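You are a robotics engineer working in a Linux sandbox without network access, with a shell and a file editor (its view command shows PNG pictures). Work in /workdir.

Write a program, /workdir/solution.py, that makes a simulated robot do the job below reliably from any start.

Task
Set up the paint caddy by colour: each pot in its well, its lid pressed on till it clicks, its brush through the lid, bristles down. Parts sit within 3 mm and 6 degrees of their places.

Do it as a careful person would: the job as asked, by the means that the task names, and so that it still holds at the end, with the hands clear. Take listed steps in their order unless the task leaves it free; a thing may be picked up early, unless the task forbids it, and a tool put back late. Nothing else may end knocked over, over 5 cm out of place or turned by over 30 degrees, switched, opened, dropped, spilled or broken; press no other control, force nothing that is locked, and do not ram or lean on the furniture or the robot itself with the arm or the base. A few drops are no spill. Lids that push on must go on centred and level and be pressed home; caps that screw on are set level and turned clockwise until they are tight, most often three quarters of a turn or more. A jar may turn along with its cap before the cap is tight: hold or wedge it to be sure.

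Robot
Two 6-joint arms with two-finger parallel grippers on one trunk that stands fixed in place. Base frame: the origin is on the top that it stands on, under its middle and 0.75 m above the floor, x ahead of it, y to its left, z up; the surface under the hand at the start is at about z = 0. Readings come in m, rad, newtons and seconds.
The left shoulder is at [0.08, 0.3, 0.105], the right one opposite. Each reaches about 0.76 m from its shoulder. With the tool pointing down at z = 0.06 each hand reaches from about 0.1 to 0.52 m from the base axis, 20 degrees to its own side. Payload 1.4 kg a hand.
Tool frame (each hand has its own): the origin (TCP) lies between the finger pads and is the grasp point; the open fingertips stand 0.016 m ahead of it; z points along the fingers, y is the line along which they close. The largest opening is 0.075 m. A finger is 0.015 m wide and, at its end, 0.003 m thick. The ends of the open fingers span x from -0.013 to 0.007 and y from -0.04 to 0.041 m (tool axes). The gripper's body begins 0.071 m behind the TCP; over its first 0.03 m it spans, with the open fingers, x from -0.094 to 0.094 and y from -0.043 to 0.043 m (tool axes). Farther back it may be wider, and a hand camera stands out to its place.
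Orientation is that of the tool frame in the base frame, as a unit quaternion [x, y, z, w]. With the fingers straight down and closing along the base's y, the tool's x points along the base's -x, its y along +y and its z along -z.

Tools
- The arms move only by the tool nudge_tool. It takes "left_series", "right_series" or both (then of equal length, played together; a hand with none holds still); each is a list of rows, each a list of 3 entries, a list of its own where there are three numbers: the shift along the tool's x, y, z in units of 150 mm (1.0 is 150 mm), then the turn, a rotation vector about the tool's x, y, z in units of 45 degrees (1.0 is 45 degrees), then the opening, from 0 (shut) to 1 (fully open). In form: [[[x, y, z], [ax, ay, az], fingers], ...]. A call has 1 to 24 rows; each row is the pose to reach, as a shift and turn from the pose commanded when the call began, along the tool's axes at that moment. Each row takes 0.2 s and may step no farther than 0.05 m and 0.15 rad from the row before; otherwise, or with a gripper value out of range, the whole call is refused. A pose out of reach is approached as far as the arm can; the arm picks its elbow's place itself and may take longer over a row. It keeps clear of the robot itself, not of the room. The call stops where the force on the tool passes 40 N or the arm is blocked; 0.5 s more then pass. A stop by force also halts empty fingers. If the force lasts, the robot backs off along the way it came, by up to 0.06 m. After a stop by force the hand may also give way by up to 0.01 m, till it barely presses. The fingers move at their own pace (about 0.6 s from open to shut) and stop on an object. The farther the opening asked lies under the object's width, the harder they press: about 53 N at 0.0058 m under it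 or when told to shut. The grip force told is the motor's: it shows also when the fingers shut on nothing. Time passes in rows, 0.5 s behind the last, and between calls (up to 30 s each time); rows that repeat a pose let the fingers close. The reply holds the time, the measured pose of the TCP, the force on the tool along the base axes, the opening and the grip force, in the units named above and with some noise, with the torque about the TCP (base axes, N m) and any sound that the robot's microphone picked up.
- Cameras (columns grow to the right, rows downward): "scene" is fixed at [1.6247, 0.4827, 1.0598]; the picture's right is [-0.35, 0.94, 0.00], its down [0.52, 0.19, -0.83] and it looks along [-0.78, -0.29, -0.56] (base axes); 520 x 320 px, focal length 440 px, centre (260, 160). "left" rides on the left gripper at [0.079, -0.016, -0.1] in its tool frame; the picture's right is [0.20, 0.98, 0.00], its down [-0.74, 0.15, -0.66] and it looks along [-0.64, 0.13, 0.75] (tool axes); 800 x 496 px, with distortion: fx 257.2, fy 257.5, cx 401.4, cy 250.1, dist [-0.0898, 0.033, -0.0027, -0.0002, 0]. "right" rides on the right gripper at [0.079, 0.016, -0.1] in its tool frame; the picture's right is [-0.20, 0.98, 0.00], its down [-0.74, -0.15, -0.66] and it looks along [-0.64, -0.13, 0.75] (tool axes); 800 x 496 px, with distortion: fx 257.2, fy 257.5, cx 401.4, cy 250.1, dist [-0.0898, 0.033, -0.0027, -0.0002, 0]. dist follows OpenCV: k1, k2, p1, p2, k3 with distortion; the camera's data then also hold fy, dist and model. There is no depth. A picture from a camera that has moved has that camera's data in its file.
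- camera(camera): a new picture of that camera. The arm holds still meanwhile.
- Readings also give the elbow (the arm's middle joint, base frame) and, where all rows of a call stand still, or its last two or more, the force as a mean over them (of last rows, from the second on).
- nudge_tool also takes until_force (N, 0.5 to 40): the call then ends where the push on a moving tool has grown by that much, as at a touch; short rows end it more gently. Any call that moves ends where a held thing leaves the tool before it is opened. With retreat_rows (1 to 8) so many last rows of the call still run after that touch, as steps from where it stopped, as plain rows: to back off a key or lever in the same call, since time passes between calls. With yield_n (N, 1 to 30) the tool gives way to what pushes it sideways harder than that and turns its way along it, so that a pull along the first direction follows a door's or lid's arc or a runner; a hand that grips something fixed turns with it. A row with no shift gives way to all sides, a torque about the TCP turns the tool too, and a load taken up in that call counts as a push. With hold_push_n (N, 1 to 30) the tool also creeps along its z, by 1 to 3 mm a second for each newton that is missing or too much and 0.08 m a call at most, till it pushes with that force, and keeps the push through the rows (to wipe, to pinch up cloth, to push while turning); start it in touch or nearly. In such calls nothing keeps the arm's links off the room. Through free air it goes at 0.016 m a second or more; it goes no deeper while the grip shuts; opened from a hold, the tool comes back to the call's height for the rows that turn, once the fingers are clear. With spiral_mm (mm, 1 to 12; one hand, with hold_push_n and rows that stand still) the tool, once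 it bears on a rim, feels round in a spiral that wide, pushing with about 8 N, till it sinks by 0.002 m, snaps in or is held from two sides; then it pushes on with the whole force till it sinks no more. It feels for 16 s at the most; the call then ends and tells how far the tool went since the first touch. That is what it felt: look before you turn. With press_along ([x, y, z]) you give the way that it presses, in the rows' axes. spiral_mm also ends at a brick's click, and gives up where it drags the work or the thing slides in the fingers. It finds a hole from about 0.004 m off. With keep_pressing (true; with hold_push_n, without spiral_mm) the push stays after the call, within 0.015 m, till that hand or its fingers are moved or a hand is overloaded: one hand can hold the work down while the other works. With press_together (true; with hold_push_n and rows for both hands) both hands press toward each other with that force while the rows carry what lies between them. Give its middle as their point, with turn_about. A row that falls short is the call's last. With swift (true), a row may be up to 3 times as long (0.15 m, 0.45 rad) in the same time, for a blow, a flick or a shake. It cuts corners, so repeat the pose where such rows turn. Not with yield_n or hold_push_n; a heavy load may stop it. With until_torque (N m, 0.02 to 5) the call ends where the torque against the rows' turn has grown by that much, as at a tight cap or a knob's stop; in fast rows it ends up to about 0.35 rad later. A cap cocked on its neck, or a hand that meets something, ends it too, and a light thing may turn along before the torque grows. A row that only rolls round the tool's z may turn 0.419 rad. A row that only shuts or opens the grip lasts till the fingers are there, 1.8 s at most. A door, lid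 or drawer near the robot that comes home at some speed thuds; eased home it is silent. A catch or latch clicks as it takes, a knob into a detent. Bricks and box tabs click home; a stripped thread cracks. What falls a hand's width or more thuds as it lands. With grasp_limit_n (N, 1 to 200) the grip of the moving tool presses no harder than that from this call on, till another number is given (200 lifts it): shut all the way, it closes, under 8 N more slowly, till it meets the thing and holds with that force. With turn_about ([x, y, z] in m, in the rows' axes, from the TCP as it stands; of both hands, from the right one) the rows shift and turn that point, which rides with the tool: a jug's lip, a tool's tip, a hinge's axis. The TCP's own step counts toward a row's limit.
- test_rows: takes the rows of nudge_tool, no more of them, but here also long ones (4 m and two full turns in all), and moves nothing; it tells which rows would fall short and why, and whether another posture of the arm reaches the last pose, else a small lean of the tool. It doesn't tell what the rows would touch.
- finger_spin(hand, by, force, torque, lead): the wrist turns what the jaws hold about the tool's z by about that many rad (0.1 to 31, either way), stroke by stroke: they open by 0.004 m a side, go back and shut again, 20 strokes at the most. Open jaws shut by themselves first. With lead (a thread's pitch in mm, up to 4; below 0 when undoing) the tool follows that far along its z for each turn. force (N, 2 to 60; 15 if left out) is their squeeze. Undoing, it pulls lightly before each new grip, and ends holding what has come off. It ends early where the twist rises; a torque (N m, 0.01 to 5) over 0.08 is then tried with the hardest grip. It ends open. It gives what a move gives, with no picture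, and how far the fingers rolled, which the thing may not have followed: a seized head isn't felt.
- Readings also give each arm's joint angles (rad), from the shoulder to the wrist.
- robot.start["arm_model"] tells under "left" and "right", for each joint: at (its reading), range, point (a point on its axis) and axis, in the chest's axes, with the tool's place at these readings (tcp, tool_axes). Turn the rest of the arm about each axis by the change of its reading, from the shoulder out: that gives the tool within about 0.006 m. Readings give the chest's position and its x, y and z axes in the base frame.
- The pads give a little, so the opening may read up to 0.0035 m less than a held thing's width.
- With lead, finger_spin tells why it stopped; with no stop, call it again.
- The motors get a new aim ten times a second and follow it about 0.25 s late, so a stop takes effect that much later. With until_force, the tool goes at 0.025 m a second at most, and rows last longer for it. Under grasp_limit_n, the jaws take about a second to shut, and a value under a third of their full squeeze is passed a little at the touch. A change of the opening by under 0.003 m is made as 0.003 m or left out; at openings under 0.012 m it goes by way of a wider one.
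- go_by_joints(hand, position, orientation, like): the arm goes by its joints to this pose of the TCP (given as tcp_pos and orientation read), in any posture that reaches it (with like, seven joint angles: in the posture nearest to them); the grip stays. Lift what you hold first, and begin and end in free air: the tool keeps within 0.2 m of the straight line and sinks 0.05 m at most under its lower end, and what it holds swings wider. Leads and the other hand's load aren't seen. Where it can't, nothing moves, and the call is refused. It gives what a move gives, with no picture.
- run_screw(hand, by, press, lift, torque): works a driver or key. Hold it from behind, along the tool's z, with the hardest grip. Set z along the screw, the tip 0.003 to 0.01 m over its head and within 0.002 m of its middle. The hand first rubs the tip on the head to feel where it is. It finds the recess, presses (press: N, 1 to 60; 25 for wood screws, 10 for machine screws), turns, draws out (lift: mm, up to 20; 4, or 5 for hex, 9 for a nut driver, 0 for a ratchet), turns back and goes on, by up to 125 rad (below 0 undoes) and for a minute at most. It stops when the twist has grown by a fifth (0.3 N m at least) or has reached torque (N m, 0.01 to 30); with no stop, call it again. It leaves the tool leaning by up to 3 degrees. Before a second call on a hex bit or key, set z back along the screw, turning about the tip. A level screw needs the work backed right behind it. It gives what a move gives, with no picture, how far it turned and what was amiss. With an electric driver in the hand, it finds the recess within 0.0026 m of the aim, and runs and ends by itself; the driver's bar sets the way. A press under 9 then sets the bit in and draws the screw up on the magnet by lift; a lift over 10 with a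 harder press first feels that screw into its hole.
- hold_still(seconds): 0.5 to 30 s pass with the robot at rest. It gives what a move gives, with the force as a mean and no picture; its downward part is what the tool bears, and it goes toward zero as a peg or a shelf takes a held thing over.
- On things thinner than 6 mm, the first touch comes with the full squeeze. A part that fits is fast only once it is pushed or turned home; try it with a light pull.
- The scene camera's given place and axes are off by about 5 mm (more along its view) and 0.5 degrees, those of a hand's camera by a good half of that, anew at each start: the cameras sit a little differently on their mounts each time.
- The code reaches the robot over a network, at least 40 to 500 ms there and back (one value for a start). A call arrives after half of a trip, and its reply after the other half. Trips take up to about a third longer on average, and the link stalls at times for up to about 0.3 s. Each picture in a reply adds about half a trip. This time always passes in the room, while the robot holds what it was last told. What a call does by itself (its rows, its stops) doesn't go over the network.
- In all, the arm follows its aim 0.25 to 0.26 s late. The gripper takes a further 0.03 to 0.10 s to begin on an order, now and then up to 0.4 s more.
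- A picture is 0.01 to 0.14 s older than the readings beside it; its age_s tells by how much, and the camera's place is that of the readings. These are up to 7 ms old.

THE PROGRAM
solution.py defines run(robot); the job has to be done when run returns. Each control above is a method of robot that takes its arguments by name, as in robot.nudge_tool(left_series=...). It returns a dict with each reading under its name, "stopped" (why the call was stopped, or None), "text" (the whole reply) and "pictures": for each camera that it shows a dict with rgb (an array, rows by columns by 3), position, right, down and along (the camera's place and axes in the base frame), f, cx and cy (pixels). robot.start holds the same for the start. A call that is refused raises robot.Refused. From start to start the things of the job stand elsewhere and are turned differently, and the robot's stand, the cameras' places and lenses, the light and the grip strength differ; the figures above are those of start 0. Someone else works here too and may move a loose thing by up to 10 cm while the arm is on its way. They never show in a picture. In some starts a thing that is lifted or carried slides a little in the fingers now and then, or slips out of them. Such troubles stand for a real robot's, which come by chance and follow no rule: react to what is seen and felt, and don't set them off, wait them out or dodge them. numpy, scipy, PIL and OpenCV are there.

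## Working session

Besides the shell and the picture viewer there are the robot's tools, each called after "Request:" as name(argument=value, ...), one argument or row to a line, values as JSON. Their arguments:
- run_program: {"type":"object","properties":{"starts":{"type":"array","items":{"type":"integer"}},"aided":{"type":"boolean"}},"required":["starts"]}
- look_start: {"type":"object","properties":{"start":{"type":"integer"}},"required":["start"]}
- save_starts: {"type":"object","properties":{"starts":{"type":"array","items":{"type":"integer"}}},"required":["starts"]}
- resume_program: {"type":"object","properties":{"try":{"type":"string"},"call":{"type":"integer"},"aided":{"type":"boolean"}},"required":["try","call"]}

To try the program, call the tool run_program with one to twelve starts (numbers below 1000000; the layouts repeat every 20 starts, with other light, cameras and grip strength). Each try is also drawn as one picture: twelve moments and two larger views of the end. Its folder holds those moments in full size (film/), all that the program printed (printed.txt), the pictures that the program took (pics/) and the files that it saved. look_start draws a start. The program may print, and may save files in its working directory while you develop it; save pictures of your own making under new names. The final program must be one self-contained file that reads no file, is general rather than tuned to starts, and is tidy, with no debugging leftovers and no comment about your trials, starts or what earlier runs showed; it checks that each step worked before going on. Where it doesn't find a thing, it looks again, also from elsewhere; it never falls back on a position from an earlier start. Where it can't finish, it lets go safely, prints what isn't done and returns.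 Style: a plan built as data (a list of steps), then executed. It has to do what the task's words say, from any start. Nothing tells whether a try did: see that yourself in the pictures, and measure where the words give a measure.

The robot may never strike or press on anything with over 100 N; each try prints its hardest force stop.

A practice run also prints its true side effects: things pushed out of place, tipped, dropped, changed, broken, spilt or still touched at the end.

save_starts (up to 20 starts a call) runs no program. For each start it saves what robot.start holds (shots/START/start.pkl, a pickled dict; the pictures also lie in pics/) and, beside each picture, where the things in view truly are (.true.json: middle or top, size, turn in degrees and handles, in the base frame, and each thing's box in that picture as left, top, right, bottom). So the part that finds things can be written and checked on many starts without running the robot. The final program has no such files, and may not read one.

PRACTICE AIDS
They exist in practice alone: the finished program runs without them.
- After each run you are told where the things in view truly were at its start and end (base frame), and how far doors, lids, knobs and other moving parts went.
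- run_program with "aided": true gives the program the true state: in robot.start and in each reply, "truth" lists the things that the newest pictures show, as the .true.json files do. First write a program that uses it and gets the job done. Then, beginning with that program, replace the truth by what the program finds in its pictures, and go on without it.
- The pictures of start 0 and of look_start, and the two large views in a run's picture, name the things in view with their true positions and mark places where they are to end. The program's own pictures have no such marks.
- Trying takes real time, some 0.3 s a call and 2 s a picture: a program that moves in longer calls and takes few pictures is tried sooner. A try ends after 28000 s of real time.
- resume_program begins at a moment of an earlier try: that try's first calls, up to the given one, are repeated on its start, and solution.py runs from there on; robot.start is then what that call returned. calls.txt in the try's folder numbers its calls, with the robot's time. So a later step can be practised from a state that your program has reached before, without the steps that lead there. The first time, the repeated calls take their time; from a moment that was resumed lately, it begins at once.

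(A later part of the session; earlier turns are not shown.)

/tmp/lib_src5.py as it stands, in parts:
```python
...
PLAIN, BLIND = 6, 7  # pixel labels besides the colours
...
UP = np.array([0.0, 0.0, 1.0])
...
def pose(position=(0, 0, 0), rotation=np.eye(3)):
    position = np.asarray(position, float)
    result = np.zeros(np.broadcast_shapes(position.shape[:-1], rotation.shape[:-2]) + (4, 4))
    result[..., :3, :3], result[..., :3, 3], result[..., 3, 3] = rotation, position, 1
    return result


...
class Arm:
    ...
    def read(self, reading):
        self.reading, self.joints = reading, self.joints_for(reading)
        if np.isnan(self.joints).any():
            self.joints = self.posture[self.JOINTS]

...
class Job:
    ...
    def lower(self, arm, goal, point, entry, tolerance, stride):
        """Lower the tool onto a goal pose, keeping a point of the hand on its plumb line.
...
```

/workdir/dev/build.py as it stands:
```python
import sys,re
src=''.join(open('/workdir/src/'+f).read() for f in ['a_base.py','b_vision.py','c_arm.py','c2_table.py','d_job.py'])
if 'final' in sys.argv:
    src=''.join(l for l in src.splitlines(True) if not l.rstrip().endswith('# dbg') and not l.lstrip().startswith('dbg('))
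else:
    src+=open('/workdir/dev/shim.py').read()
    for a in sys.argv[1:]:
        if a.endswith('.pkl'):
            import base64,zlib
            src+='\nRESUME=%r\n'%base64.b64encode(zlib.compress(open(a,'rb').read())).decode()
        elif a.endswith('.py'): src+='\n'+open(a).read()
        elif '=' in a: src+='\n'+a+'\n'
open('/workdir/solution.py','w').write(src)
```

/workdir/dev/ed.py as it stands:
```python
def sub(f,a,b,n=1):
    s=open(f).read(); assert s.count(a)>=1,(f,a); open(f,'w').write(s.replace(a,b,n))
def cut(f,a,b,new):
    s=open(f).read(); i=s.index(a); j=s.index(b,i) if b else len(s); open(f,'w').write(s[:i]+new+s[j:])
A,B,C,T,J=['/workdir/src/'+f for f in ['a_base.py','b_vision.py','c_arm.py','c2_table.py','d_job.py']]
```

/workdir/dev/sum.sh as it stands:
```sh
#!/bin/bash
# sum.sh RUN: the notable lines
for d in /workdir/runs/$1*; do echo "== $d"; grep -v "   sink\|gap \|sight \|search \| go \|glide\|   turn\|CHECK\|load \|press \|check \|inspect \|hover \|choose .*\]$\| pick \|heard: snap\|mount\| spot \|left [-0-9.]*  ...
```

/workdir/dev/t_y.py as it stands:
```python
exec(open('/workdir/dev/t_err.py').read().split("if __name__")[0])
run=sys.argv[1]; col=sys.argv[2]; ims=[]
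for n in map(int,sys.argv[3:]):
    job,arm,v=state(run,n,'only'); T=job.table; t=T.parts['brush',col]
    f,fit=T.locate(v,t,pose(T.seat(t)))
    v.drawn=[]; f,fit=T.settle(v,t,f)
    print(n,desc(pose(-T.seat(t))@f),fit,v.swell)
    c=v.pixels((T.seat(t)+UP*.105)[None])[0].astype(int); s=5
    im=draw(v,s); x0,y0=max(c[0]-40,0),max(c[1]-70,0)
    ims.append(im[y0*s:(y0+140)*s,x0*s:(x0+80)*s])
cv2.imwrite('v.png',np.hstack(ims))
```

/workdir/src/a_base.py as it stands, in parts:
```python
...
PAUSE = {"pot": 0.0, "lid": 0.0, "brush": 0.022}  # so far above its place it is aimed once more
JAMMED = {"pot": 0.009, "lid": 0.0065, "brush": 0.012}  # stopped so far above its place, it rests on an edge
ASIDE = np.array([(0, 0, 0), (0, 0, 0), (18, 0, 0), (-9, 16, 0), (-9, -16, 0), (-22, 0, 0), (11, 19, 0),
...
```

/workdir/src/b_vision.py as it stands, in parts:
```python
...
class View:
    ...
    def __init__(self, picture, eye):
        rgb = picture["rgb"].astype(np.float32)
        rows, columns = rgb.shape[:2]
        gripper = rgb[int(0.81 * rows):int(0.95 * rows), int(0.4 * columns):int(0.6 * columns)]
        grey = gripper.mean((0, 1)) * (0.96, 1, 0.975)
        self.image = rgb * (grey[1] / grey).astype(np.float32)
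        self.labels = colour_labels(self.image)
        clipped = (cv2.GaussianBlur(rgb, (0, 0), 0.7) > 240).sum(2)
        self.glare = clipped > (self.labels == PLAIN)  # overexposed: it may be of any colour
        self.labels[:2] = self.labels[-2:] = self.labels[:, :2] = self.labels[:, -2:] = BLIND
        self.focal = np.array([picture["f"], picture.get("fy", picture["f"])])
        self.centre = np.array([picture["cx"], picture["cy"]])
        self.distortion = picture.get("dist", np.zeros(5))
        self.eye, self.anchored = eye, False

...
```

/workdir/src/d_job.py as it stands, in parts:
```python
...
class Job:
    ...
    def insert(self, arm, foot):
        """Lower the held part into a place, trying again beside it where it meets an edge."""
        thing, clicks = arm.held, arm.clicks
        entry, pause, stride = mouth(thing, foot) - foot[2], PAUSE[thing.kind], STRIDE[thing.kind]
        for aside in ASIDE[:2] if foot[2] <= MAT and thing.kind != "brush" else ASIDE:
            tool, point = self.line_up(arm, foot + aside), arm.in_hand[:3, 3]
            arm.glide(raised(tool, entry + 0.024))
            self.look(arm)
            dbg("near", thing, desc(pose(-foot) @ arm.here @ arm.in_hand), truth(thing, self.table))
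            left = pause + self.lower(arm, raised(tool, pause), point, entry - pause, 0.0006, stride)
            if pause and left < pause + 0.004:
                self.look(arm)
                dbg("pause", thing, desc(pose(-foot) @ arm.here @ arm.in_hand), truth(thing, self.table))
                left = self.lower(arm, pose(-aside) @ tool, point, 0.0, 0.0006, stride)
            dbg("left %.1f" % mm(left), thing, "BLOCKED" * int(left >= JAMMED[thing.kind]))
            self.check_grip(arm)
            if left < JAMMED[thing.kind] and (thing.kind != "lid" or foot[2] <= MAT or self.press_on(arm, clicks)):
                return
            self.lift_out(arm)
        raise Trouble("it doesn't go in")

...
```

```bash
cd /workdir && export OMP_NUM_THREADS=1 && python3 - <<'EOF'
exec(open('dev/ed.py').read())
sub(B,"""        self.glare = clipped > (self.labels == PLAIN)  # overexposed: it may be of any colour
""","""        pale = self.image.min(2) > 0.7 * self.image.max(2)
        self.glare = clipped > pale  # overexposed: it may be of any colour
""")
EOF
(python3 dev/t_y.py 15_113 yellow 77 78 79 80 84 85 86 118 119 120 124 129 > /tmp/y.txt &) ; R="15_113 13_39 14_27 14_46 15_112"; timeout 570 python3 dev/t_survey.py $R ; cat /tmp/y.txt
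```

```text
15_113  13  pot  175   59  259   82   99  165  lid -330 -442 -485 -330 -330 -416  brush -201  -51 -152 -251    0 -101
13_39  13  pot   5   0   5   1   1   4  lid   1   2   1   2   1  86  brush   1   1   2   1   2   1
14_27  13  pot  12   1   2   1   2   1  lid   0   1   3   1   1  88  brush   1   3   2   0   3   2
14_46  13  pot   2   1   3   1   2   1  lid   1   1   2   1   2   1  brush   1   3   1   1   4   4
15_112  13  pot  264  163  264  179  179  254  lid -209 -413 -391 -233 -215 -317  brush -102   49  -51 -153   99   -1
77 [-0.6 -0.4 -0.1] ax[0.8 1.5] <59 s1.00 c0.78> -0.30174883709213873
78 [-2.7 -1.1  0.1] ax[3.4 2.2] <52 s0.90 c0.76> -0.2091495818294929
79 [-0.7  0.5 -0.1] ax[0.8 1.1] <56 s0.95 c0.78> -0.2690070527631061
80 [-2.5 -0.5 -0. ] ax[2.9 1.8] <55 s1.00 c0.72> -0.19936478042464886
84 [-0.4  0.7 -0.1] ax[ 0.7 -0.5] <59 s1.00 c0.77> -0.31892644005796766
85 [-0.8  0.  -0.1] ax[ 1.2 -0.2] <50 s1.00 c0.65> -0.28147630194933443
86 [ 2.   0.1 -0.2] ax[-2.4 -0.2] <42 s0.72 c0.76> -0.3858322130199115
118 [-0.9 -0.1 -0.1] ax[ 1.3 -0.1] <52 s1.00 c0.68> -0.3034154832405637
119 [-0.9  0.3 -0.1] ax[ 1.3 -0.4] <61 s1.00 c0.79> -0.2955903231108403
120 [-1.7 -0.2 -0.1] ax[ 2.2 -0.1] <53 s1.00 c0.69> -0.26850624364014963
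124 [ 3.   0.5 -0.1] ax[-3.7 -0.2] <58 s1.00 c0.75> -0.3750453549721542
129 [ 0.7 -0.4 -0.2] ax[-0.6 -0.2] <59 s1.00 c0.77> -0.3903241247067043
```

```bash
cd /workdir && export OMP_NUM_THREADS=1 && python3 - <<'EOF'
exec(open('dev/ed.py').read())
sub(A,"""JAMMED = {""","""OVERSHOOT = 0.0015  # so much past its place it is then lowered, so that it doesn't drop
JAMMED = {""")
sub(J,"left = self.lower(arm, pose(-aside) @ tool, point, 0.0, 0.0006, stride)","left = self.lower(arm, pose(-aside - OVERSHOOT * UP) @ tool, point, 0.0, 0.0006, stride)")
EOF
python3 dev/build.py && cat dev/mocks.sh && timeout 560 bash dev/mocks.sh 10 18 2>&1 | tail -20
```

```text
#!/bin/bash
# mocks.sh N N ...: mock runs, two at a time -> /tmp/m/N.txt
cp /workdir/solution.py /tmp/sol_mock.py; mkdir -p /tmp/m
printf '%s\n' "$@" | xargs -P2 -I{} sh -c 'OMP_NUM_THREADS=1 SOL=/tmp/sol_mock.py timeout 400 python3 /workdir/dev/mock.py {} > /tmp/m/{}.txt 2>&1'
for n in "$@"; do echo "$n: $(grep -c relay /tmp/m/$n.txt) relays, $(grep -c 'MOCK HIT' /tmp/m/$n.txt) hits, $(grep -c TROUBLE /tmp/m/$n.txt) troubles, maxcost $(grep -o 'cost [0-9.inf]*' /tmp/m/$n.txt | cut -c6- | sort -g | tail -1) $(grep 'MOCK END' /tmp/m/$n.txt | cut -c1-120)"; done
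10: 0 relays, 0 hits, 0 troubles, maxcost 11.1 MOCK END t=648 pics=92 bad: 0 []
18: 0 relays, 0 hits, 0 troubles, maxcost 10.0 MOCK END t=656 pics=93 bad: 0 []
```

Request:
run_program(
  starts=[218,210,201,202,204,206,207,215,217,200,203,213],
  aided=false,
)

```text
start 218: the program ran to its end; ended at 823 s after 646 calls; force stops 0; side effects: none; picture: runs/016_start218/film.png
truly, at the start (base frame, m): non-spill pot middle [0.242, -0.188, 0.037], turned -62.0 degrees; stubby brush middle [0.4, 0.2, 0.084], turned -180.0 degrees; non-spill pot middle [0.371, -0.06, 0.037], turned 30.0 degrees; stubby brush middle [0.4, 0.05, 0.084], turned 180.0 degrees; non-spill pot middle [0.125, -0.157, 0.033], turned -134.0 degrees; stubby brush middle [0.4, 0.15, 0.084], turned 180.0 degrees; non-spill pot middle [0.277, -0.08, 0.037], turned -180.0 degrees; stubby brush middle [0.4, 0.25, 0.084], turned 180.0 degrees; non-spill pot middle [0.189, -0.08, 0.037], turned -180.0 degrees; stubby brush middle [0.4, 0.0, 0.084], turned -180.0 degrees; non-spill pot middle [0.316, -0.174, 0.037], turned 179.0 degrees; stubby brush middle [0.4, 0.1, 0.084], turned -180.0 degrees; funnel lid middle [0.277, 0.33, 0.017], turned -180.0 degrees; funnel lid middle [0.189, 0.415, 0.017], turned -180.0 degrees; funnel lid middle [0.347, 0.353, 0.017], turned 89.0 degrees; funnel lid middle [0.189, 0.33, 0.017], turned -180.0 degrees
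truly, at the end (base frame, m): non-spill pot middle [0.216, 0.036, 0.045], turned -38.0 degrees; stubby brush middle [0.217, 0.035, 0.096], turned 142.0 degrees; non-spill pot middle [0.216, 0.124, 0.045], turned 60.0 degrees; stubby brush middle [0.216, 0.123, 0.096], turned 157.0 degrees; non-spill pot middle [0.217, 0.212, 0.045], turned 168.0 degrees; stubby brush middle [0.218, 0.212, 0.096], turned 165.0 degrees; non-spill pot middle [0.304, 0.036, 0.045], turned -172.0 degrees; stubby brush middle [0.304, 0.035, 0.096], turned 174.0 degrees; non-spill pot middle [0.305, 0.124, 0.045], turned -149.0 degrees; stubby brush middle [0.306, 0.123, 0.096], turned -149.0 degrees; non-spill pot middle [0.305, 0.212, 0.045], turned -175.0 degrees; stubby brush middle [0.306, 0.212, 0.096], turned -120.0 degrees; funnel lid middle [0.216, 0.036, 0.069], turned 113.0 degrees; funnel lid middle [0.216, 0.124, 0.069], turned 52.0 degrees; funnel lid middle [0.217, 0.212, 0.069], turned 66.0 degrees; funnel lid middle [0.304, 0.036, 0.069], turned 67.0 degrees
red pot: the right arm was stopped: stopped in row 6 (right hand): the held thing left the tool; the commanded pose is now the measured one
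The caddy is set up.
real 1700 cpu 128 sim 823

start 210: the program ran to its end; ended at 1049 s after 641 calls; force stops 0; side effects: none; picture: runs/016_start210/film.png
truly, at the start (base frame, m): non-spill pot middle [0.373, 0.315, 0.037], turned 0.0 degrees; stubby brush middle [0.25, -0.05, 0.084], turned 0.0 degrees; non-spill pot middle [0.209, 0.287, 0.037], turned -4.0 degrees; stubby brush middle [0.25, 0.1, 0.084], turned 0.0 degrees; non-spill pot middle [0.446, 0.333, 0.037], turned 147.0 degrees; stubby brush middle [0.25, 0.0, 0.084], turned 0.0 degrees; non-spill pot middle [0.373, 0.23, 0.037], turned 0.0 degrees; stubby brush middle [0.25, -0.1, 0.084], turned 0.0 degrees; non-spill pot middle [0.461, 0.23, 0.037], turned 0.0 degrees; stubby brush middle [0.25, 0.15, 0.084], turned 0.0 degrees; non-spill pot middle [0.285, 0.315, 0.037], turned 0.0 degrees; stubby brush middle [0.25, 0.05, 0.084], turned 0.0 degrees; funnel lid middle [0.373, -0.18, 0.017], turned 0.0 degrees; funnel lid middle [0.495, -0.29, 0.017], turned -107.0 degrees; funnel lid middle [0.224, -0.325, 0.017], turned 166.0 degrees; funnel lid middle [0.461, -0.18, 0.017], turned 0.0 degrees
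truly, at the end (base frame, m): non-spill pot middle [0.435, 0.115, 0.045], turned -68.0 degrees; stubby brush middle [0.435, 0.114, 0.096], turned 30.0 degrees; non-spill pot middle [0.434, 0.025, 0.045], turned -73.0 degrees; stubby brush middle [0.434, 0.025, 0.096], turned -38.0 degrees; non-spill pot middle [0.434, -0.064, 0.045], turned 102.0 degrees; stubby brush middle [0.435, -0.064, 0.096], turned -52.0 degrees; non-spill pot middle [0.346, 0.115, 0.045], turned -39.0 degrees; stubby brush middle [0.346, 0.115, 0.096], turned 31.0 degrees; non-spill pot middle [0.347, 0.026, 0.045], turned -53.0 degrees; stubby brush middle [0.348, 0.026, 0.096], turned -7.0 degrees; non-spill pot middle [0.347, -0.063, 0.045], turned -72.0 degrees; stubby brush middle [0.347, -0.064, 0.096], turned -3.0 degrees; funnel lid middle [0.435, 0.115, 0.069], turned 8.0 degrees; funnel lid middle [0.434, 0.025, 0.069], turned -69.0 degrees; funnel lid middle [0.434, -0.064, 0.069], turned -119.0 degrees; funnel lid middle [0.346, 0.115, 0.069], turned 52.0 degrees
The caddy is set up.
real 2076 cpu 140 sim 1049

start 201: the program ran to its end; ended at 1084 s after 700 calls; force stops 0; side effects: none; picture: runs/016_start201/film.png
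truly, at the start (base frame, m): non-spill pot middle [0.373, 0.215, 0.037], turned 0.0 degrees; stubby brush middle [0.25, -0.15, 0.084], turned 0.0 degrees; non-spill pot middle [0.285, 0.13, 0.037], turned 0.0 degrees; stubby brush middle [0.25, 0.0, 0.084], turned 0.0 degrees; non-spill pot middle [0.46, 0.225, 0.037], turned -23.0 degrees; stubby brush middle [0.25, -0.1, 0.084], turned 0.0 degrees; non-spill pot middle [0.351, 0.125, 0.037], turned 94.0 degrees; non-spill pot middle [0.494, 0.12, 0.037], turned -132.0 degrees; stubby brush middle [0.25, 0.05, 0.084], turned 0.0 degrees; non-spill pot middle [0.294, 0.237, 0.037], turned 161.0 degrees; stubby brush middle [0.25, -0.05, 0.084], turned 0.0 degrees; funnel lid middle [0.36, -0.259, 0.017], turned 2.0 degrees; funnel lid middle [0.512, -0.436, 0.016], turned -91.0 degrees; funnel lid middle [0.253, -0.439, 0.017], turned -28.0 degrees; funnel lid middle [0.461, -0.28, 0.017], turned 0.0 degrees; funnel lid middle [0.285, -0.28, 0.017], turned 0.0 degrees
truly, at the end (base frame, m): non-spill pot middle [0.434, 0.013, 0.045], turned -23.0 degrees; stubby brush middle [0.435, 0.013, 0.096], turned 29.0 degrees; non-spill pot middle [0.435, -0.075, 0.045], turned 0.0 degrees; stubby brush middle [0.25, 0.0, 0.084], turned 0.0 degrees; non-spill pot middle [0.434, -0.162, 0.045], turned -96.0 degrees; stubby brush middle [0.434, -0.163, 0.096], turned -60.0 degrees; non-spill pot middle [0.346, 0.014, 0.045], turned 71.0 degrees; stubby brush middle [0.346, 0.014, 0.096], turned 25.0 degrees; stubby brush middle [0.344, -0.076, 0.096], turned -38.0 degrees; stubby brush middle [0.345, -0.163, 0.096], turned -27.0 degrees; funnel lid middle [0.434, 0.013, 0.069], turned -6.0 degrees; funnel lid middle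 [0.513, -0.436, 0.016], turned -91.0 degrees; funnel lid middle [0.434, -0.162, 0.069], turned 25.0 degrees; funnel lid middle [0.346, 0.014, 0.069], turned 68.0 degrees; funnel lid middle [0.345, -0.076, 0.069], turned 76.0 degrees; paint caddy middle [0.39, -0.075, 0.023], turned -90.0 degrees
orange pot: the fingers met something
Not done: orange lid, orange brush.
real 2048 cpu 149 sim 1084

start 202: the program ran to its end; ended at 1036 s after 785 calls; force stops 0; side effects: none; picture: runs/016_start202/film.png
truly, at the start (base frame, m): non-spill pot middle [0.396, 0.298, 0.037], turned 78.0 degrees; stubby brush middle [0.25, -0.05, 0.084], turned 0.0 degrees; non-spill pot middle [0.285, 0.23, 0.037], turned 0.0 degrees; stubby brush middle [0.25, 0.1, 0.084], turned 0.0 degrees; non-spill pot middle [0.436, 0.389, 0.037], turned -116.0 degrees; stubby brush middle [0.25, 0.0, 0.084], turned 0.0 degrees; non-spill pot middle [0.373, 0.23, 0.037], turned 0.0 degrees; stubby brush middle [0.25, -0.1, 0.084], turned 0.0 degrees; non-spill pot middle [0.469, 0.205, 0.037], turned -115.0 degrees; stubby brush middle [0.25, 0.15, 0.084], turned 0.0 degrees; non-spill pot middle [0.208, 0.312, 0.037], turned 63.0 degrees; stubby brush middle [0.25, 0.05, 0.084], turned 0.0 degrees; funnel lid middle [0.373, -0.18, 0.017], turned 0.0 degrees; funnel lid middle [0.461, -0.265, 0.017], turned 0.0 degrees; funnel lid middle [0.232, -0.274, 0.017], turned -106.0 degrees; funnel lid middle [0.476, -0.173, 0.017], turned -10.0 degrees
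truly, at the end (base frame, m): non-spill pot middle [0.436, 0.114, 0.045], turned 19.0 degrees; stubby brush middle [0.436, 0.115, 0.096], turned 49.0 degrees; non-spill pot middle [0.434, 0.025, 0.045], turned -23.0 degrees; stubby brush middle [0.435, 0.026, 0.096], turned -42.0 degrees; non-spill pot middle [0.434, -0.061, 0.045], turned -178.0 degrees; stubby brush middle [0.434, -0.062, 0.096], turned -52.0 degrees; non-spill pot middle [0.346, 0.115, 0.045], turned -38.0 degrees; stubby brush middle [0.347, 0.114, 0.096], turned 39.0 degrees; non-spill pot middle [0.348, 0.026, 0.045], turned -130.0 degrees; stubby brush middle [0.348, 0.025, 0.096], turned -8.0 degrees; non-spill pot middle [0.347, -0.061, 0.045], turned -48.0 degrees; stubby brush middle [0.348, -0.061, 0.096], turned -3.0 degrees; funnel lid middle [0.436, 0.114, 0.069], turned 1.0 degrees; funnel lid middle [0.434, 0.025, 0.069], turned 30.0 degrees; funnel lid middle [0.434, -0.061, 0.069], turned -60.0 degrees; funnel lid middle [0.346, 0.115, 0.069], turned 42.0 degrees
The caddy is set up.
real 2098 cpu 150 sim 1036

start 204: the program ran to its end; ended at 956 s after 641 calls; force stops 0; side effects: none; picture: runs/016_start204/film.png
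truly, at the start (base frame, m): non-spill pot middle [0.363, 0.388, 0.037], turned 173.0 degrees; stubby brush middle [0.25, -0.05, 0.084], turned 0.0 degrees; non-spill pot middle [0.289, 0.297, 0.037], turned -169.0 degrees; stubby brush middle [0.25, 0.1, 0.084], turned 0.0 degrees; non-spill pot middle [0.468, 0.383, 0.037], turned 116.0 degrees; stubby brush middle [0.25, 0.0, 0.084], turned 0.0 degrees; non-spill pot middle [0.373, 0.23, 0.037], turned 0.0 degrees; stubby brush middle [0.25, -0.1, 0.084], turned 0.0 degrees; non-spill pot middle [0.447, 0.214, 0.037], turned 155.0 degrees; stubby brush middle [0.25, 0.15, 0.084], turned 0.0 degrees; non-spill pot middle [0.285, 0.414, 0.037], turned 48.0 degrees; stubby brush middle [0.25, 0.05, 0.084], turned 0.0 degrees; funnel lid middle [0.373, -0.18, 0.017], turned 0.0 degrees; funnel lid middle [0.461, -0.265, 0.017], turned 0.0 degrees; funnel lid middle [0.2, -0.279, 0.017], turned 146.0 degrees; funnel lid middle [0.461, -0.18, 0.017], turned 0.0 degrees
truly, at the end (base frame, m): non-spill pot middle [0.434, 0.113, 0.045], turned 125.0 degrees; stubby brush middle [0.434, 0.113, 0.096], turned 30.0 degrees; non-spill pot middle [0.434, 0.025, 0.045], turned 153.0 degrees; stubby brush middle [0.434, 0.025, 0.096], turned -45.0 degrees; non-spill pot middle [0.435, -0.062, 0.045], turned 102.0 degrees; stubby brush middle [0.436, -0.063, 0.096], turned -45.0 degrees; non-spill pot middle [0.347, 0.113, 0.045], turned -38.0 degrees; stubby brush middle [0.347, 0.112, 0.096], turned 38.0 degrees; non-spill pot middle [0.346, 0.027, 0.045], turned 116.0 degrees; stubby brush middle [0.347, 0.026, 0.096], turned -8.0 degrees; non-spill pot middle [0.347, -0.062, 0.045], turned -49.0 degrees; stubby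 brush middle [0.347, -0.063, 0.096], turned 0.0 degrees; funnel lid middle [0.434, 0.113, 0.069], turned 26.0 degrees; funnel lid middle [0.434, 0.025, 0.069], turned 8.0 degrees; funnel lid middle [0.435, -0.062, 0.069], turned -104.0 degrees; funnel lid middle [0.347, 0.113, 0.069], turned 4.0 degrees
The caddy is set up.
real 1996 cpu 136 sim 956

start 206: the program ran to its end; ended at 992 s after 689 calls; force stops 0; side effects: none; picture: runs/016_start206/film.png
truly, at the start (base frame, m): non-spill pot middle [0.361, 0.212, 0.037], turned 101.0 degrees; stubby brush middle [0.25, -0.15, 0.084], turned 0.0 degrees; non-spill pot middle [0.313, 0.106, 0.037], turned -81.0 degrees; stubby brush middle [0.25, 0.0, 0.084], turned 0.0 degrees; non-spill pot middle [0.517, 0.226, 0.034], turned -153.0 degrees; stubby brush middle [0.25, -0.1, 0.084], turned 0.0 degrees; non-spill pot middle [0.389, 0.131, 0.037], turned 63.0 degrees; stubby brush middle [0.25, -0.2, 0.084], turned 0.0 degrees; non-spill pot middle [0.494, 0.135, 0.037], turned 115.0 degrees; stubby brush middle [0.25, 0.05, 0.084], turned 0.0 degrees; non-spill pot middle [0.23, 0.244, 0.037], turned -156.0 degrees; stubby brush middle [0.25, -0.05, 0.084], turned 0.0 degrees; funnel lid middle [0.373, -0.28, 0.017], turned 0.0 degrees; funnel lid middle [0.503, -0.433, 0.017], turned 56.0 degrees; funnel lid middle [0.253, -0.351, 0.017], turned 117.0 degrees; funnel lid middle [0.461, -0.28, 0.017], turned 0.0 degrees
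truly, at the end (base frame, m): non-spill pot middle [0.435, 0.014, 0.045], turned 84.0 degrees; stubby brush middle [0.435, 0.014, 0.096], turned 25.0 degrees; non-spill pot middle [0.433, -0.075, 0.045], turned -121.0 degrees; stubby brush middle [0.435, -0.075, 0.096], turned -51.0 degrees; non-spill pot middle [0.433, -0.163, 0.045], turned 172.0 degrees; stubby brush middle [0.434, -0.163, 0.096], turned -52.0 degrees; non-spill pot middle [0.346, 0.015, 0.045], turned 40.0 degrees; stubby brush middle [0.347, 0.015, 0.096], turned 25.0 degrees; non-spill pot middle [0.345, -0.075, 0.045], turned 77.0 degrees; stubby brush middle [0.346, -0.075, 0.096], turned -22.0 degrees; non-spill pot middle [0.346, -0.162, 0.045], turned 122.0 degrees; stubby brush middle [0.346, -0.163, 0.096], turned -30.0 degrees; funnel lid middle [0.435, 0.014, 0.069], turned 47.0 degrees; funnel lid middle [0.433, -0.075, 0.069], turned 95.0 degrees; funnel lid middle [0.433, -0.163, 0.069], turned 172.0 degrees; funnel lid middle [0.346, 0.015, 0.069], turned 60.0 degrees
orange pot: it isn't seen where it was
The caddy is set up.
real 1989 cpu 132 sim 992

start 207: the program ran to its end; ended at 853 s after 621 calls; force stops 0; side effects: none; picture: runs/016_start207/film.png
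truly, at the start (base frame, m): non-spill pot middle [0.424, 0.314, 0.037], turned -75.0 degrees; stubby brush middle [0.25, -0.15, 0.084], turned 0.0 degrees; non-spill pot middle [0.267, 0.183, 0.037], turned 23.0 degrees; stubby brush middle [0.25, 0.0, 0.084], turned 0.0 degrees; non-spill pot middle [0.441, 0.203, 0.037], turned 14.0 degrees; stubby brush middle [0.25, -0.1, 0.084], turned 0.0 degrees; non-spill pot middle [0.373, 0.13, 0.037], turned 0.0 degrees; stubby brush middle [0.25, -0.2, 0.084], turned 0.0 degrees; non-spill pot middle [0.461, 0.13, 0.037], turned 0.0 degrees; stubby brush middle [0.25, 0.05, 0.084], turned 0.0 degrees; non-spill pot middle [0.301, 0.289, 0.037], turned -70.0 degrees; stubby brush middle [0.25, -0.05, 0.084], turned 0.0 degrees; funnel lid middle [0.373, -0.28, 0.017], turned 0.0 degrees; funnel lid middle [0.461, -0.365, 0.017], turned 0.0 degrees; funnel lid middle [0.183, -0.32, 0.017], turned -161.0 degrees; funnel lid middle [0.461, -0.28, 0.017], turned 0.0 degrees
truly, at the end (base frame, m): non-spill pot middle [0.434, 0.015, 0.045], turned -112.0 degrees; stubby brush middle [0.435, 0.015, 0.096], turned 31.0 degrees; non-spill pot middle [0.433, -0.075, 0.045], turned 6.0 degrees; stubby brush middle [0.434, -0.076, 0.096], turned -60.0 degrees; non-spill pot middle [0.433, -0.163, 0.045], turned -24.0 degrees; stubby brush middle [0.434, -0.163, 0.096], turned -53.0 degrees; non-spill pot middle [0.346, 0.014, 0.045], turned -24.0 degrees; stubby brush middle [0.346, 0.014, 0.096], turned 15.0 degrees; non-spill pot middle [0.345, -0.074, 0.045], turned -48.0 degrees; stubby brush middle [0.346, -0.075, 0.096], turned -23.0 degrees; non-spill pot middle [0.345, -0.162, 0.045], turned -146.0 degrees; stubby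 brush middle [0.345, -0.162, 0.096], turned -22.0 degrees; funnel lid middle [0.434, 0.015, 0.069], turned 30.0 degrees; funnel lid middle [0.433, -0.075, 0.069], turned 51.0 degrees; funnel lid middle [0.433, -0.163, 0.069], turned -100.0 degrees; funnel lid middle [0.346, 0.014, 0.069], turned 68.0 degrees
The caddy is set up.
real 1732 cpu 121 sim 852

start 215: the program ran to its end; ended at 1116 s after 761 calls; force stops 0; side effects: none; picture: runs/016_start215/film.png
truly, at the start (base frame, m): non-spill pot middle [0.373, 0.215, 0.037], turned 0.0 degrees; stubby brush middle [0.25, -0.15, 0.084], turned 0.0 degrees; non-spill pot middle [0.201, 0.094, 0.037], turned 168.0 degrees; stubby brush middle [0.25, 0.0, 0.084], turned 0.0 degrees; non-spill pot middle [0.484, 0.226, 0.037], turned -136.0 degrees; stubby brush middle [0.25, -0.1, 0.084], turned 0.0 degrees; non-spill pot middle [0.373, 0.146, 0.037], turned -75.0 degrees; non-spill pot middle [0.477, 0.116, 0.037], turned 139.0 degrees; stubby brush middle [0.25, 0.05, 0.084], turned 0.0 degrees; non-spill pot middle [0.246, 0.251, 0.037], turned 146.0 degrees; stubby brush middle [0.25, -0.05, 0.084], turned 0.0 degrees; funnel lid middle [0.373, -0.28, 0.017], turned 0.0 degrees; funnel lid middle [0.443, -0.452, 0.017], turned -135.0 degrees; funnel lid middle [0.287, -0.43, 0.017], turned -108.0 degrees; funnel lid middle [0.461, -0.28, 0.017], turned 0.0 degrees; funnel lid middle [0.21, -0.347, 0.017], turned -174.0 degrees
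truly, at the end (base frame, m): non-spill pot middle [0.436, 0.014, 0.045], turned 26.0 degrees; stubby brush middle [0.436, 0.015, 0.096], turned 27.0 degrees; non-spill pot middle [0.434, -0.075, 0.045], turned 177.0 degrees; stubby brush middle [0.435, -0.074, 0.096], turned -49.0 degrees; non-spill pot middle [0.435, -0.163, 0.045], turned -162.0 degrees; stubby brush middle [0.436, -0.163, 0.096], turned -60.0 degrees; non-spill pot middle [0.347, 0.014, 0.045], turned -104.0 degrees; stubby brush middle [0.348, 0.014, 0.096], turned 23.0 degrees; non-spill pot middle [0.346, -0.075, 0.045], turned 92.0 degrees; stubby brush middle [0.345, -0.075, 0.096], turned -23.0 degrees; non-spill pot middle [0.347, -0.163, 0.045], turned 61.0 degrees; stubby brush middle [0.348, -0.163, 0.096], turned -29.0 degrees; funnel lid middle [0.436, 0.014, 0.069], turned 10.0 degrees; funnel lid middle [0.434, -0.075, 0.069], turned -80.0 degrees; funnel lid middle [0.435, -0.163, 0.069], turned -73.0 degrees; funnel lid middle [0.347, 0.014, 0.069], turned 60.0 degrees
green pot: things have moved
yellow lid: the right arm was stopped: stopped in row 6 (right hand): the held thing left the tool; the commanded pose is now the measured one
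The caddy is set up.
real 2241 cpu 148 sim 1116

start 217: the program ran to its end; ended at 797 s after 586 calls; force stops 0; side effects: none; picture: runs/016_start217/film.png
truly, at the start (base frame, m): non-spill pot middle [0.335, 0.209, 0.037], turned 58.0 degrees; stubby brush middle [0.25, -0.15, 0.084], turned 0.0 degrees; non-spill pot middle [0.192, 0.131, 0.037], turned -139.0 degrees; stubby brush middle [0.25, 0.0, 0.084], turned 0.0 degrees; non-spill pot middle [0.46, 0.268, 0.037], turned 36.0 degrees; stubby brush middle [0.25, -0.1, 0.084], turned 0.0 degrees; non-spill pot middle [0.373, 0.13, 0.037], turned 0.0 degrees; stubby brush middle [0.25, -0.2, 0.084], turned 0.0 degrees; non-spill pot middle [0.461, 0.13, 0.037], turned 0.0 degrees; stubby brush middle [0.25, 0.05, 0.084], turned 0.0 degrees; non-spill pot middle [0.23, 0.238, 0.037], turned -16.0 degrees; stubby brush middle [0.25, -0.05, 0.084], turned 0.0 degrees; funnel lid middle [0.373, -0.28, 0.017], turned 0.0 degrees; funnel lid middle [0.496, -0.366, 0.017], turned -76.0 degrees; funnel lid middle [0.313, -0.45, 0.017], turned 152.0 degrees; funnel lid middle [0.461, -0.28, 0.017], turned 0.0 degrees
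truly, at the end (base frame, m): non-spill pot middle [0.434, 0.014, 0.045], turned 34.0 degrees; stubby brush middle [0.433, 0.015, 0.096], turned 31.0 degrees; non-spill pot middle [0.434, -0.075, 0.045], turned -155.0 degrees; stubby brush middle [0.434, -0.076, 0.096], turned -52.0 degrees; non-spill pot middle [0.435, -0.163, 0.045], turned -9.0 degrees; stubby brush middle [0.436, -0.164, 0.096], turned -53.0 degrees; non-spill pot middle [0.347, 0.014, 0.045], turned -15.0 degrees; stubby brush middle [0.348, 0.015, 0.096], turned 15.0 degrees; non-spill pot middle [0.346, -0.075, 0.045], turned -39.0 degrees; stubby brush middle [0.346, -0.076, 0.096], turned -22.0 degrees; non-spill pot middle [0.347, -0.163, 0.045], turned -91.0 degrees; stubby brush middle [0.347, -0.164, 0.096], turned -29.0 degrees; funnel lid middle [0.434, 0.014, 0.069], turned 13.0 degrees; funnel lid middle [0.434, -0.075, 0.069], turned -39.0 degrees; funnel lid middle [0.435, -0.163, 0.069], turned -147.0 degrees; funnel lid middle [0.347, 0.014, 0.069], turned 68.0 degrees
The caddy is set up.
real 1649 cpu 118 sim 797

start 200: the program ran to its end; ended at 864 s after 613 calls; force stops 0; side effects: none; picture: runs/016_start200/film.png
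truly, at the start (base frame, m): non-spill pot middle [0.386, 0.325, 0.037], turned -76.0 degrees; stubby brush middle [0.25, -0.1, 0.084], turned 0.0 degrees; non-spill pot middle [0.199, 0.204, 0.037], turned -172.0 degrees; stubby brush middle [0.25, 0.05, 0.084], turned 0.0 degrees; non-spill pot middle [0.483, 0.292, 0.037], turned -147.0 degrees; stubby brush middle [0.25, -0.05, 0.084], turned 0.0 degrees; non-spill pot middle [0.357, 0.168, 0.037], turned 119.0 degrees; stubby brush middle [0.25, -0.15, 0.084], turned 0.0 degrees; non-spill pot middle [0.481, 0.172, 0.037], turned 15.0 degrees; stubby brush middle [0.25, 0.1, 0.084], turned 0.0 degrees; non-spill pot middle [0.309, 0.364, 0.037], turned 2.0 degrees; stubby brush middle [0.25, 0.0, 0.084], turned 0.0 degrees; funnel lid middle [0.373, -0.23, 0.017], turned 0.0 degrees; funnel lid middle [0.466, -0.361, 0.017], turned 45.0 degrees; funnel lid middle [0.208, -0.299, 0.017], turned 116.0 degrees; funnel lid middle [0.461, -0.23, 0.017], turned 0.0 degrees
truly, at the end (base frame, m): non-spill pot middle [0.433, 0.064, 0.045], turned -115.0 degrees; stubby brush middle [0.432, 0.064, 0.096], turned 39.0 degrees; non-spill pot middle [0.433, -0.025, 0.045], turned 152.0 degrees; stubby brush middle [0.433, -0.025, 0.096], turned -43.0 degrees; non-spill pot middle [0.434, -0.112, 0.045], turned -121.0 degrees; stubby brush middle [0.433, -0.113, 0.096], turned -60.0 degrees; non-spill pot middle [0.345, 0.064, 0.045], turned 104.0 degrees; stubby brush middle [0.346, 0.064, 0.096], turned 16.0 degrees; non-spill pot middle [0.345, -0.025, 0.045], turned -39.0 degrees; stubby brush middle [0.346, -0.026, 0.096], turned -25.0 degrees; non-spill pot middle [0.345, -0.112, 0.045], turned -82.0 degrees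; stubby brush middle [0.344, -0.113, 0.096], turned -31.0 degrees; funnel lid middle [0.433, 0.064, 0.069], turned 5.0 degrees; funnel lid middle [0.433, -0.025, 0.069], turned 86.0 degrees; funnel lid middle [0.434, -0.112, 0.069], turned 161.0 degrees; funnel lid middle [0.345, 0.064, 0.069], turned 52.0 degrees
yellow pot: it isn't in the fingers
orange lid: the right arm was stopped: stopped in row 6 (right hand): the held thing left the tool; the commanded pose is now the measured one
blue lid: the right arm was stopped: stopped in row 6 (right hand): the held thing left the tool; the commanded pose is now the measured one
The caddy is set up.
real 1725 cpu 129 sim 864

start 203: the program ran to its end; ended at 1119 s after 748 calls; force stops 0; side effects: none; picture: runs/016_start203/film.png
truly, at the start (base frame, m): non-spill pot middle [0.383, 0.148, 0.037], turned 85.0 degrees; stubby brush middle [0.247, -0.201, 0.084], turned 3.0 degrees; non-spill pot middle [0.284, 0.08, 0.037], turned 0.0 degrees; stubby brush middle [0.248, -0.051, 0.084], turned 5.0 degrees; non-spill pot middle [0.501, 0.153, 0.037], turned 119.0 degrees; stubby brush middle [0.248, -0.151, 0.084], turned 3.0 degrees; non-spill pot middle [0.361, 0.065, 0.037], turned 106.0 degrees; stubby brush middle [0.247, -0.251, 0.084], turned -13.0 degrees; non-spill pot middle [0.459, 0.079, 0.037], turned 0.0 degrees; stubby brush middle [0.249, -0.001, 0.084], turned 3.0 degrees; non-spill pot middle [0.236, 0.162, 0.037], turned 153.0 degrees; stubby brush middle [0.248, -0.101, 0.084], turned 2.0 degrees; funnel lid middle [0.372, -0.33, 0.017], turned 0.0 degrees; funnel lid middle [0.499, -0.419, 0.017], turned 160.0 degrees; funnel lid middle [0.258, -0.451, 0.017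], turned 73.0 degrees; funnel lid middle [0.46, -0.33, 0.017], turned 0.0 degrees
truly, at the end (base frame, m): non-spill pot middle [0.433, -0.038, 0.045], turned 98.0 degrees; stubby brush middle [0.434, -0.038, 0.096], turned 34.0 degrees; non-spill pot middle [0.434, -0.127, 0.045], turned -16.0 degrees; stubby brush middle [0.435, -0.127, 0.096], turned -48.0 degrees; non-spill pot middle [0.434, -0.215, 0.045], turned 30.0 degrees; stubby brush middle [0.434, -0.214, 0.096], turned -57.0 degrees; non-spill pot middle [0.347, -0.038, 0.045], turned 107.0 degrees; stubby brush middle [0.348, -0.038, 0.096], turned 18.0 degrees; non-spill pot middle [0.346, -0.127, 0.045], turned -41.0 degrees; stubby brush middle [0.346, -0.128, 0.096], turned -32.0 degrees; non-spill pot middle [0.346, -0.215, 0.045], turned 99.0 degrees; stubby brush middle [0.347, -0.214, 0.096], turned -27.0 degrees; funnel lid middle [0.433, -0.038, 0.069], turned 44.0 degrees; funnel lid middle [0.434, -0.127, 0.069], turned -163.0 degrees; funnel lid middle [0.434, -0.215, 0.069], turned 135.0 degrees; funnel lid middle [0.347, -0.038, 0.069], turned 69.0 degrees
red pot: the left arm was stopped: stopped in row 6 (left hand): the held thing left the tool; the commanded pose is now the measured one
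The caddy is set up.
real 2169 cpu 150 sim 1118

start 213: the program ran to its end; ended at 841 s after 649 calls; force stops 0; side effects: none; picture: runs/016_start213/film.png
truly, at the start (base frame, m): non-spill pot middle [0.32, 0.174, 0.037], turned 31.0 degrees; stubby brush middle [0.247, -0.201, 0.084], turned 3.0 degrees; non-spill pot middle [0.23, 0.057, 0.037], turned 170.0 degrees; stubby brush middle [0.248, -0.051, 0.084], turned 3.0 degrees; non-spill pot middle [0.446, 0.255, 0.037], turned 161.0 degrees; stubby brush middle [0.248, -0.151, 0.084], turned 2.0 degrees; non-spill pot middle [0.372, 0.079, 0.037], turned 0.0 degrees; stubby brush middle [0.247, -0.251, 0.084], turned -10.0 degrees; non-spill pot middle [0.487, 0.098, 0.037], turned -179.0 degrees; stubby brush middle [0.249, -0.001, 0.084], turned 2.0 degrees; non-spill pot middle [0.192, 0.164, 0.037], turned 142.0 degrees; stubby brush middle [0.248, -0.101, 0.084], turned 2.0 degrees; funnel lid middle [0.372, -0.33, 0.017], turned 0.0 degrees; funnel lid middle [0.489, -0.443, 0.017], turned -12.0 degrees; funnel lid middle [0.211, -0.484, 0.017], turned 95.0 degrees; funnel lid middle [0.46, -0.33, 0.017], turned 0.0 degrees
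truly, at the end (base frame, m): non-spill pot middle [0.433, -0.037, 0.045], turned 3.0 degrees; stubby brush middle [0.434, -0.038, 0.096], turned 35.0 degrees; non-spill pot middle [0.434, -0.124, 0.045], turned 110.0 degrees; stubby brush middle [0.434, -0.125, 0.096], turned -57.0 degrees; non-spill pot middle [0.434, -0.214, 0.045], turned 136.0 degrees; stubby brush middle [0.435, -0.214, 0.096], turned -66.0 degrees; non-spill pot middle [0.345, -0.037, 0.045], turned -16.0 degrees; stubby brush middle [0.346, -0.038, 0.096], turned 13.0 degrees; non-spill pot middle [0.346, -0.125, 0.045], turned 135.0 degrees; stubby brush middle [0.347, -0.125, 0.096], turned -29.0 degrees; non-spill pot middle [0.346, -0.213, 0.045], turned 113.0 degrees; stubby brush middle [0.347, -0.213, 0.096], turned -27.0 degrees; funnel lid middle [0.433, -0.037, 0.069], turned 77.0 degrees; funnel lid middle [0.434, -0.124, 0.069], turned 34.0 degrees; funnel lid middle [0.434, -0.214, 0.069], turned 164.0 degrees; funnel lid middle [0.345, -0.037, 0.069], turned 68.0 degrees
The caddy is set up.
real 1785 cpu 139 sim 841
```

```bash
cd /workdir && grep -n "orange lid" runs/016_start201/dbg.txt | cut -c1-220 | head -60; bash dev/sum.sh 016_start201 | head -60
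```

```text
52:[34 p13 79s] find orange lid
56:[38 p14 102s] find orange lid
60:[42 p15 114s] find orange lid
64:[46 p16 125s] find orange lid
68:[50 p17 134s] find orange lid
72:[54 p18 144s] find orange lid
75:[57 p19 154s] find orange lid
79:[60 p20 165s] find orange lid
341:[261 p50 438s] find orange lid
344:[263 p51 442s] find orange lid
348:[267 p52 452s] find orange lid
352:[271 p53 462s] find orange lid
356:[274 p54 470s] find orange lid
359:[276 p55 476s] find orange lid
363:[279 p56 485s] find orange lid
367:[283 p57 497s] find orange lid
844:[647 p111 930s] find orange lid
848:[650 p112 940s] find orange lid
852:[653 p113 951s] find orange lid
855:[655 p114 956s] find orange lid
859:[658 p115 965s] find orange lid
863:[661 p116 974s] find orange lid
866:[664 p117 983s] find orange lid
870:[668 p118 993s] find orange lid
882:[673 p120 1005s] find orange lid
886:[676 p121 1014s] find orange lid
890:[679 p122 1025s] find orange lid
893:[681 p123 1030s] find orange lid
897:[684 p124 1039s] find orange lid
901:[687 p125 1048s] find orange lid
904:[690 p126 1057s] find orange lid
908:[694 p127 1067s] find orange lid
== /workdir/runs/016_start201
[34 p13 79s] caddy [389.2 -78.1  37. ] ax[0. 0.] ['red', 'orange', 'yellow', 'green', 'blue', 'purple'] [array([ 22.6,  -0.4,  -9.4,  -7.9,  29.2, -12
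[34 p13 79s] find orange lid
[38 p14 102s] find orange lid
[42 p15 114s] find orange lid
[46 p16 125s] find orange lid
[50 p17 134s] find orange lid
[54 p18 144s] find orange lid
[57 p19 154s] find orange lid
[60 p20 165s] find orange lid
[77 p24 196s] near yellow pot [ 0.1  5.3 32.6] ax[ 0.8 -1.6] 
[91 p26 216s] TROUBLE None
[109 p29 247s] near orange pot [-2.2 -1.9 37.7] ax[1.  1.2] 
[137 p33 283s] near red pot [-1.2  4.1 36.3] ax[ 1.2 -0.9] 
[163 p37 317s] near purple pot [-1.5  4.  33.3] ax[ 0.7 -1.7] 
[191 p41 351s] near blue pot [-0.7  3.3 38. ] ax[ 0.7 -1.2] 
[218 p45 382s] near green pot [ 0.5  4.1 39. ] ax[ 0.7 -1.4] 
[244 p48 418s] verify yellow pot <11 s0.79 c0.27>
[246 p49 420s] near yellow lid [-0.6 -2.  43.4] ax[-0.5 -0.3] 
[261 p50 438s] find orange lid
[263 p51 442s] find orange lid
[267 p52 452s] find orange lid
[271 p53 462s] find orange lid
[274 p54 470s] find orange lid
[276 p55 476s] find orange lid
[279 p56 485s] find orange lid
[283 p57 497s] find orange lid
[298 p60 529s] verify red pot <35 s1.00 c0.70>
[300 p61 531s] near red lid [-1.  -2.5 37.9] ax[0.3 0.2] 
[329 p64 572s] verify purple pot <21 s1.00 c0.41>
[331 p65 574s] near purple lid [-0.5 -2.1 37.9] ax[0.8 0.1] 
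[358 p68 610s] verify blue pot <12 s0.92 c0.25>
[360 p69 612s] near blue lid [-0.5 -1.1 35.7] ax[0.4 0.9] 
[389 p72 651s] verify green pot <24 s1.00 c0.48>
[391 p73 653s] near green lid [ 1.6 -2.3 35. ] ax[0.3 0.9] 
[423 p77 694s] near yellow brush [-4.1  0.2 76.9] ax[1.2 0.3] 
[433 p78 702s] pause yellow brush [ 0.  -0.5 21.4] ax[0.1 0.1] 
[454 p82 728s] near red brush [-3.  -4.5 69.5] ax[1.2 1.5] 
[462 p83 734s] pause red brush [-0.3 -0.9 23.2] ax[-0.1  0. ] 
[469 p84 741s] placed red brush True home False 
[486 p88 764s] near purple brush [-1.4 -1.1 76.9] ax[0.8 0.3] 
[495 p89 772s] pause purple brush [ 0.6 -1.3 22.5] ax[-0. -0.] 
[503 p90 780s] placed purple brush True home False 
[514 p91 792s]    draw [0. 0. 0.] [0. 0. 0.] [ 0.2  0.  -1.3]
[515 p91 793s]    draw [-1.5 -0.9  4.5] [-1.2 -1.   0. ] [-1.  -0.6 -2.4]
[516 p91 794s]    draw [-0.   0.3 13.6] [0.8 0.2 0. ] [-1.7 -2.1 -2.3]
[517 p91 795s]    draw [-1.1 -0.6 21.1] [ 0.1 -0.7  0. ] [-0.7 -0.7 -1.7]
[518 p91 796s]    draw [-0.7  0.2 30. ] [1.  0.1 0. ] [-0.5 -0.6 -1.6]
[519 p91 797s]    draw [-1.  -0.2 39.3] [ 1.2 -0.3  0. ] [-1.6 -1.4 -2.8]
[520 p91 797s]    draw [-3.5 -0.7 47.4] [-0.8 -0.9  0. ] [-1.4 -1.4 -3.6]
[521 p91 798s]    draw [-4.6 -1.2 56.5] [-1.4 -1.4  0. ] [-1.7 -1.7 -2. ]
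[522 p91 799s]    draw [-2.4  0.5 65.8] [1.4 0.3 0. ] [-0.9 -0.8 -1.8]
[526 p93 802s] near purple brush [-2.7 -4.1 78.6] ax[0.5 0.8] 
[536 p94 811s] pause purple brush [-0.2 -1.3 21.9] ax[0.4 0.1] 
[557 p98 838s] near blue brush [-3.3 -1.4 76.4] ax[0.9 0.8] 
[568 p99 848s] pause blue brush [ 0.6 -0.5 21.9] ax[ 0.1 -0.1] 
[575 p100 855s] placed blue brush True home False 
[586 p101 867s]    draw [0. 0. 0.] [0. 0. 0.] [ 0.2 -1.1 -1.8]
[587 p101 868s]    draw [-1.2 -0.8  3.8] [-1.1 -0.8  0. ] [-1.8 -0.5 -2.1]
[588 p101 869s]    draw [ 0.9  0.1 11.9] [ 1.5 -0.2  0. ] [-0.6 -0.1 -1.4]
```

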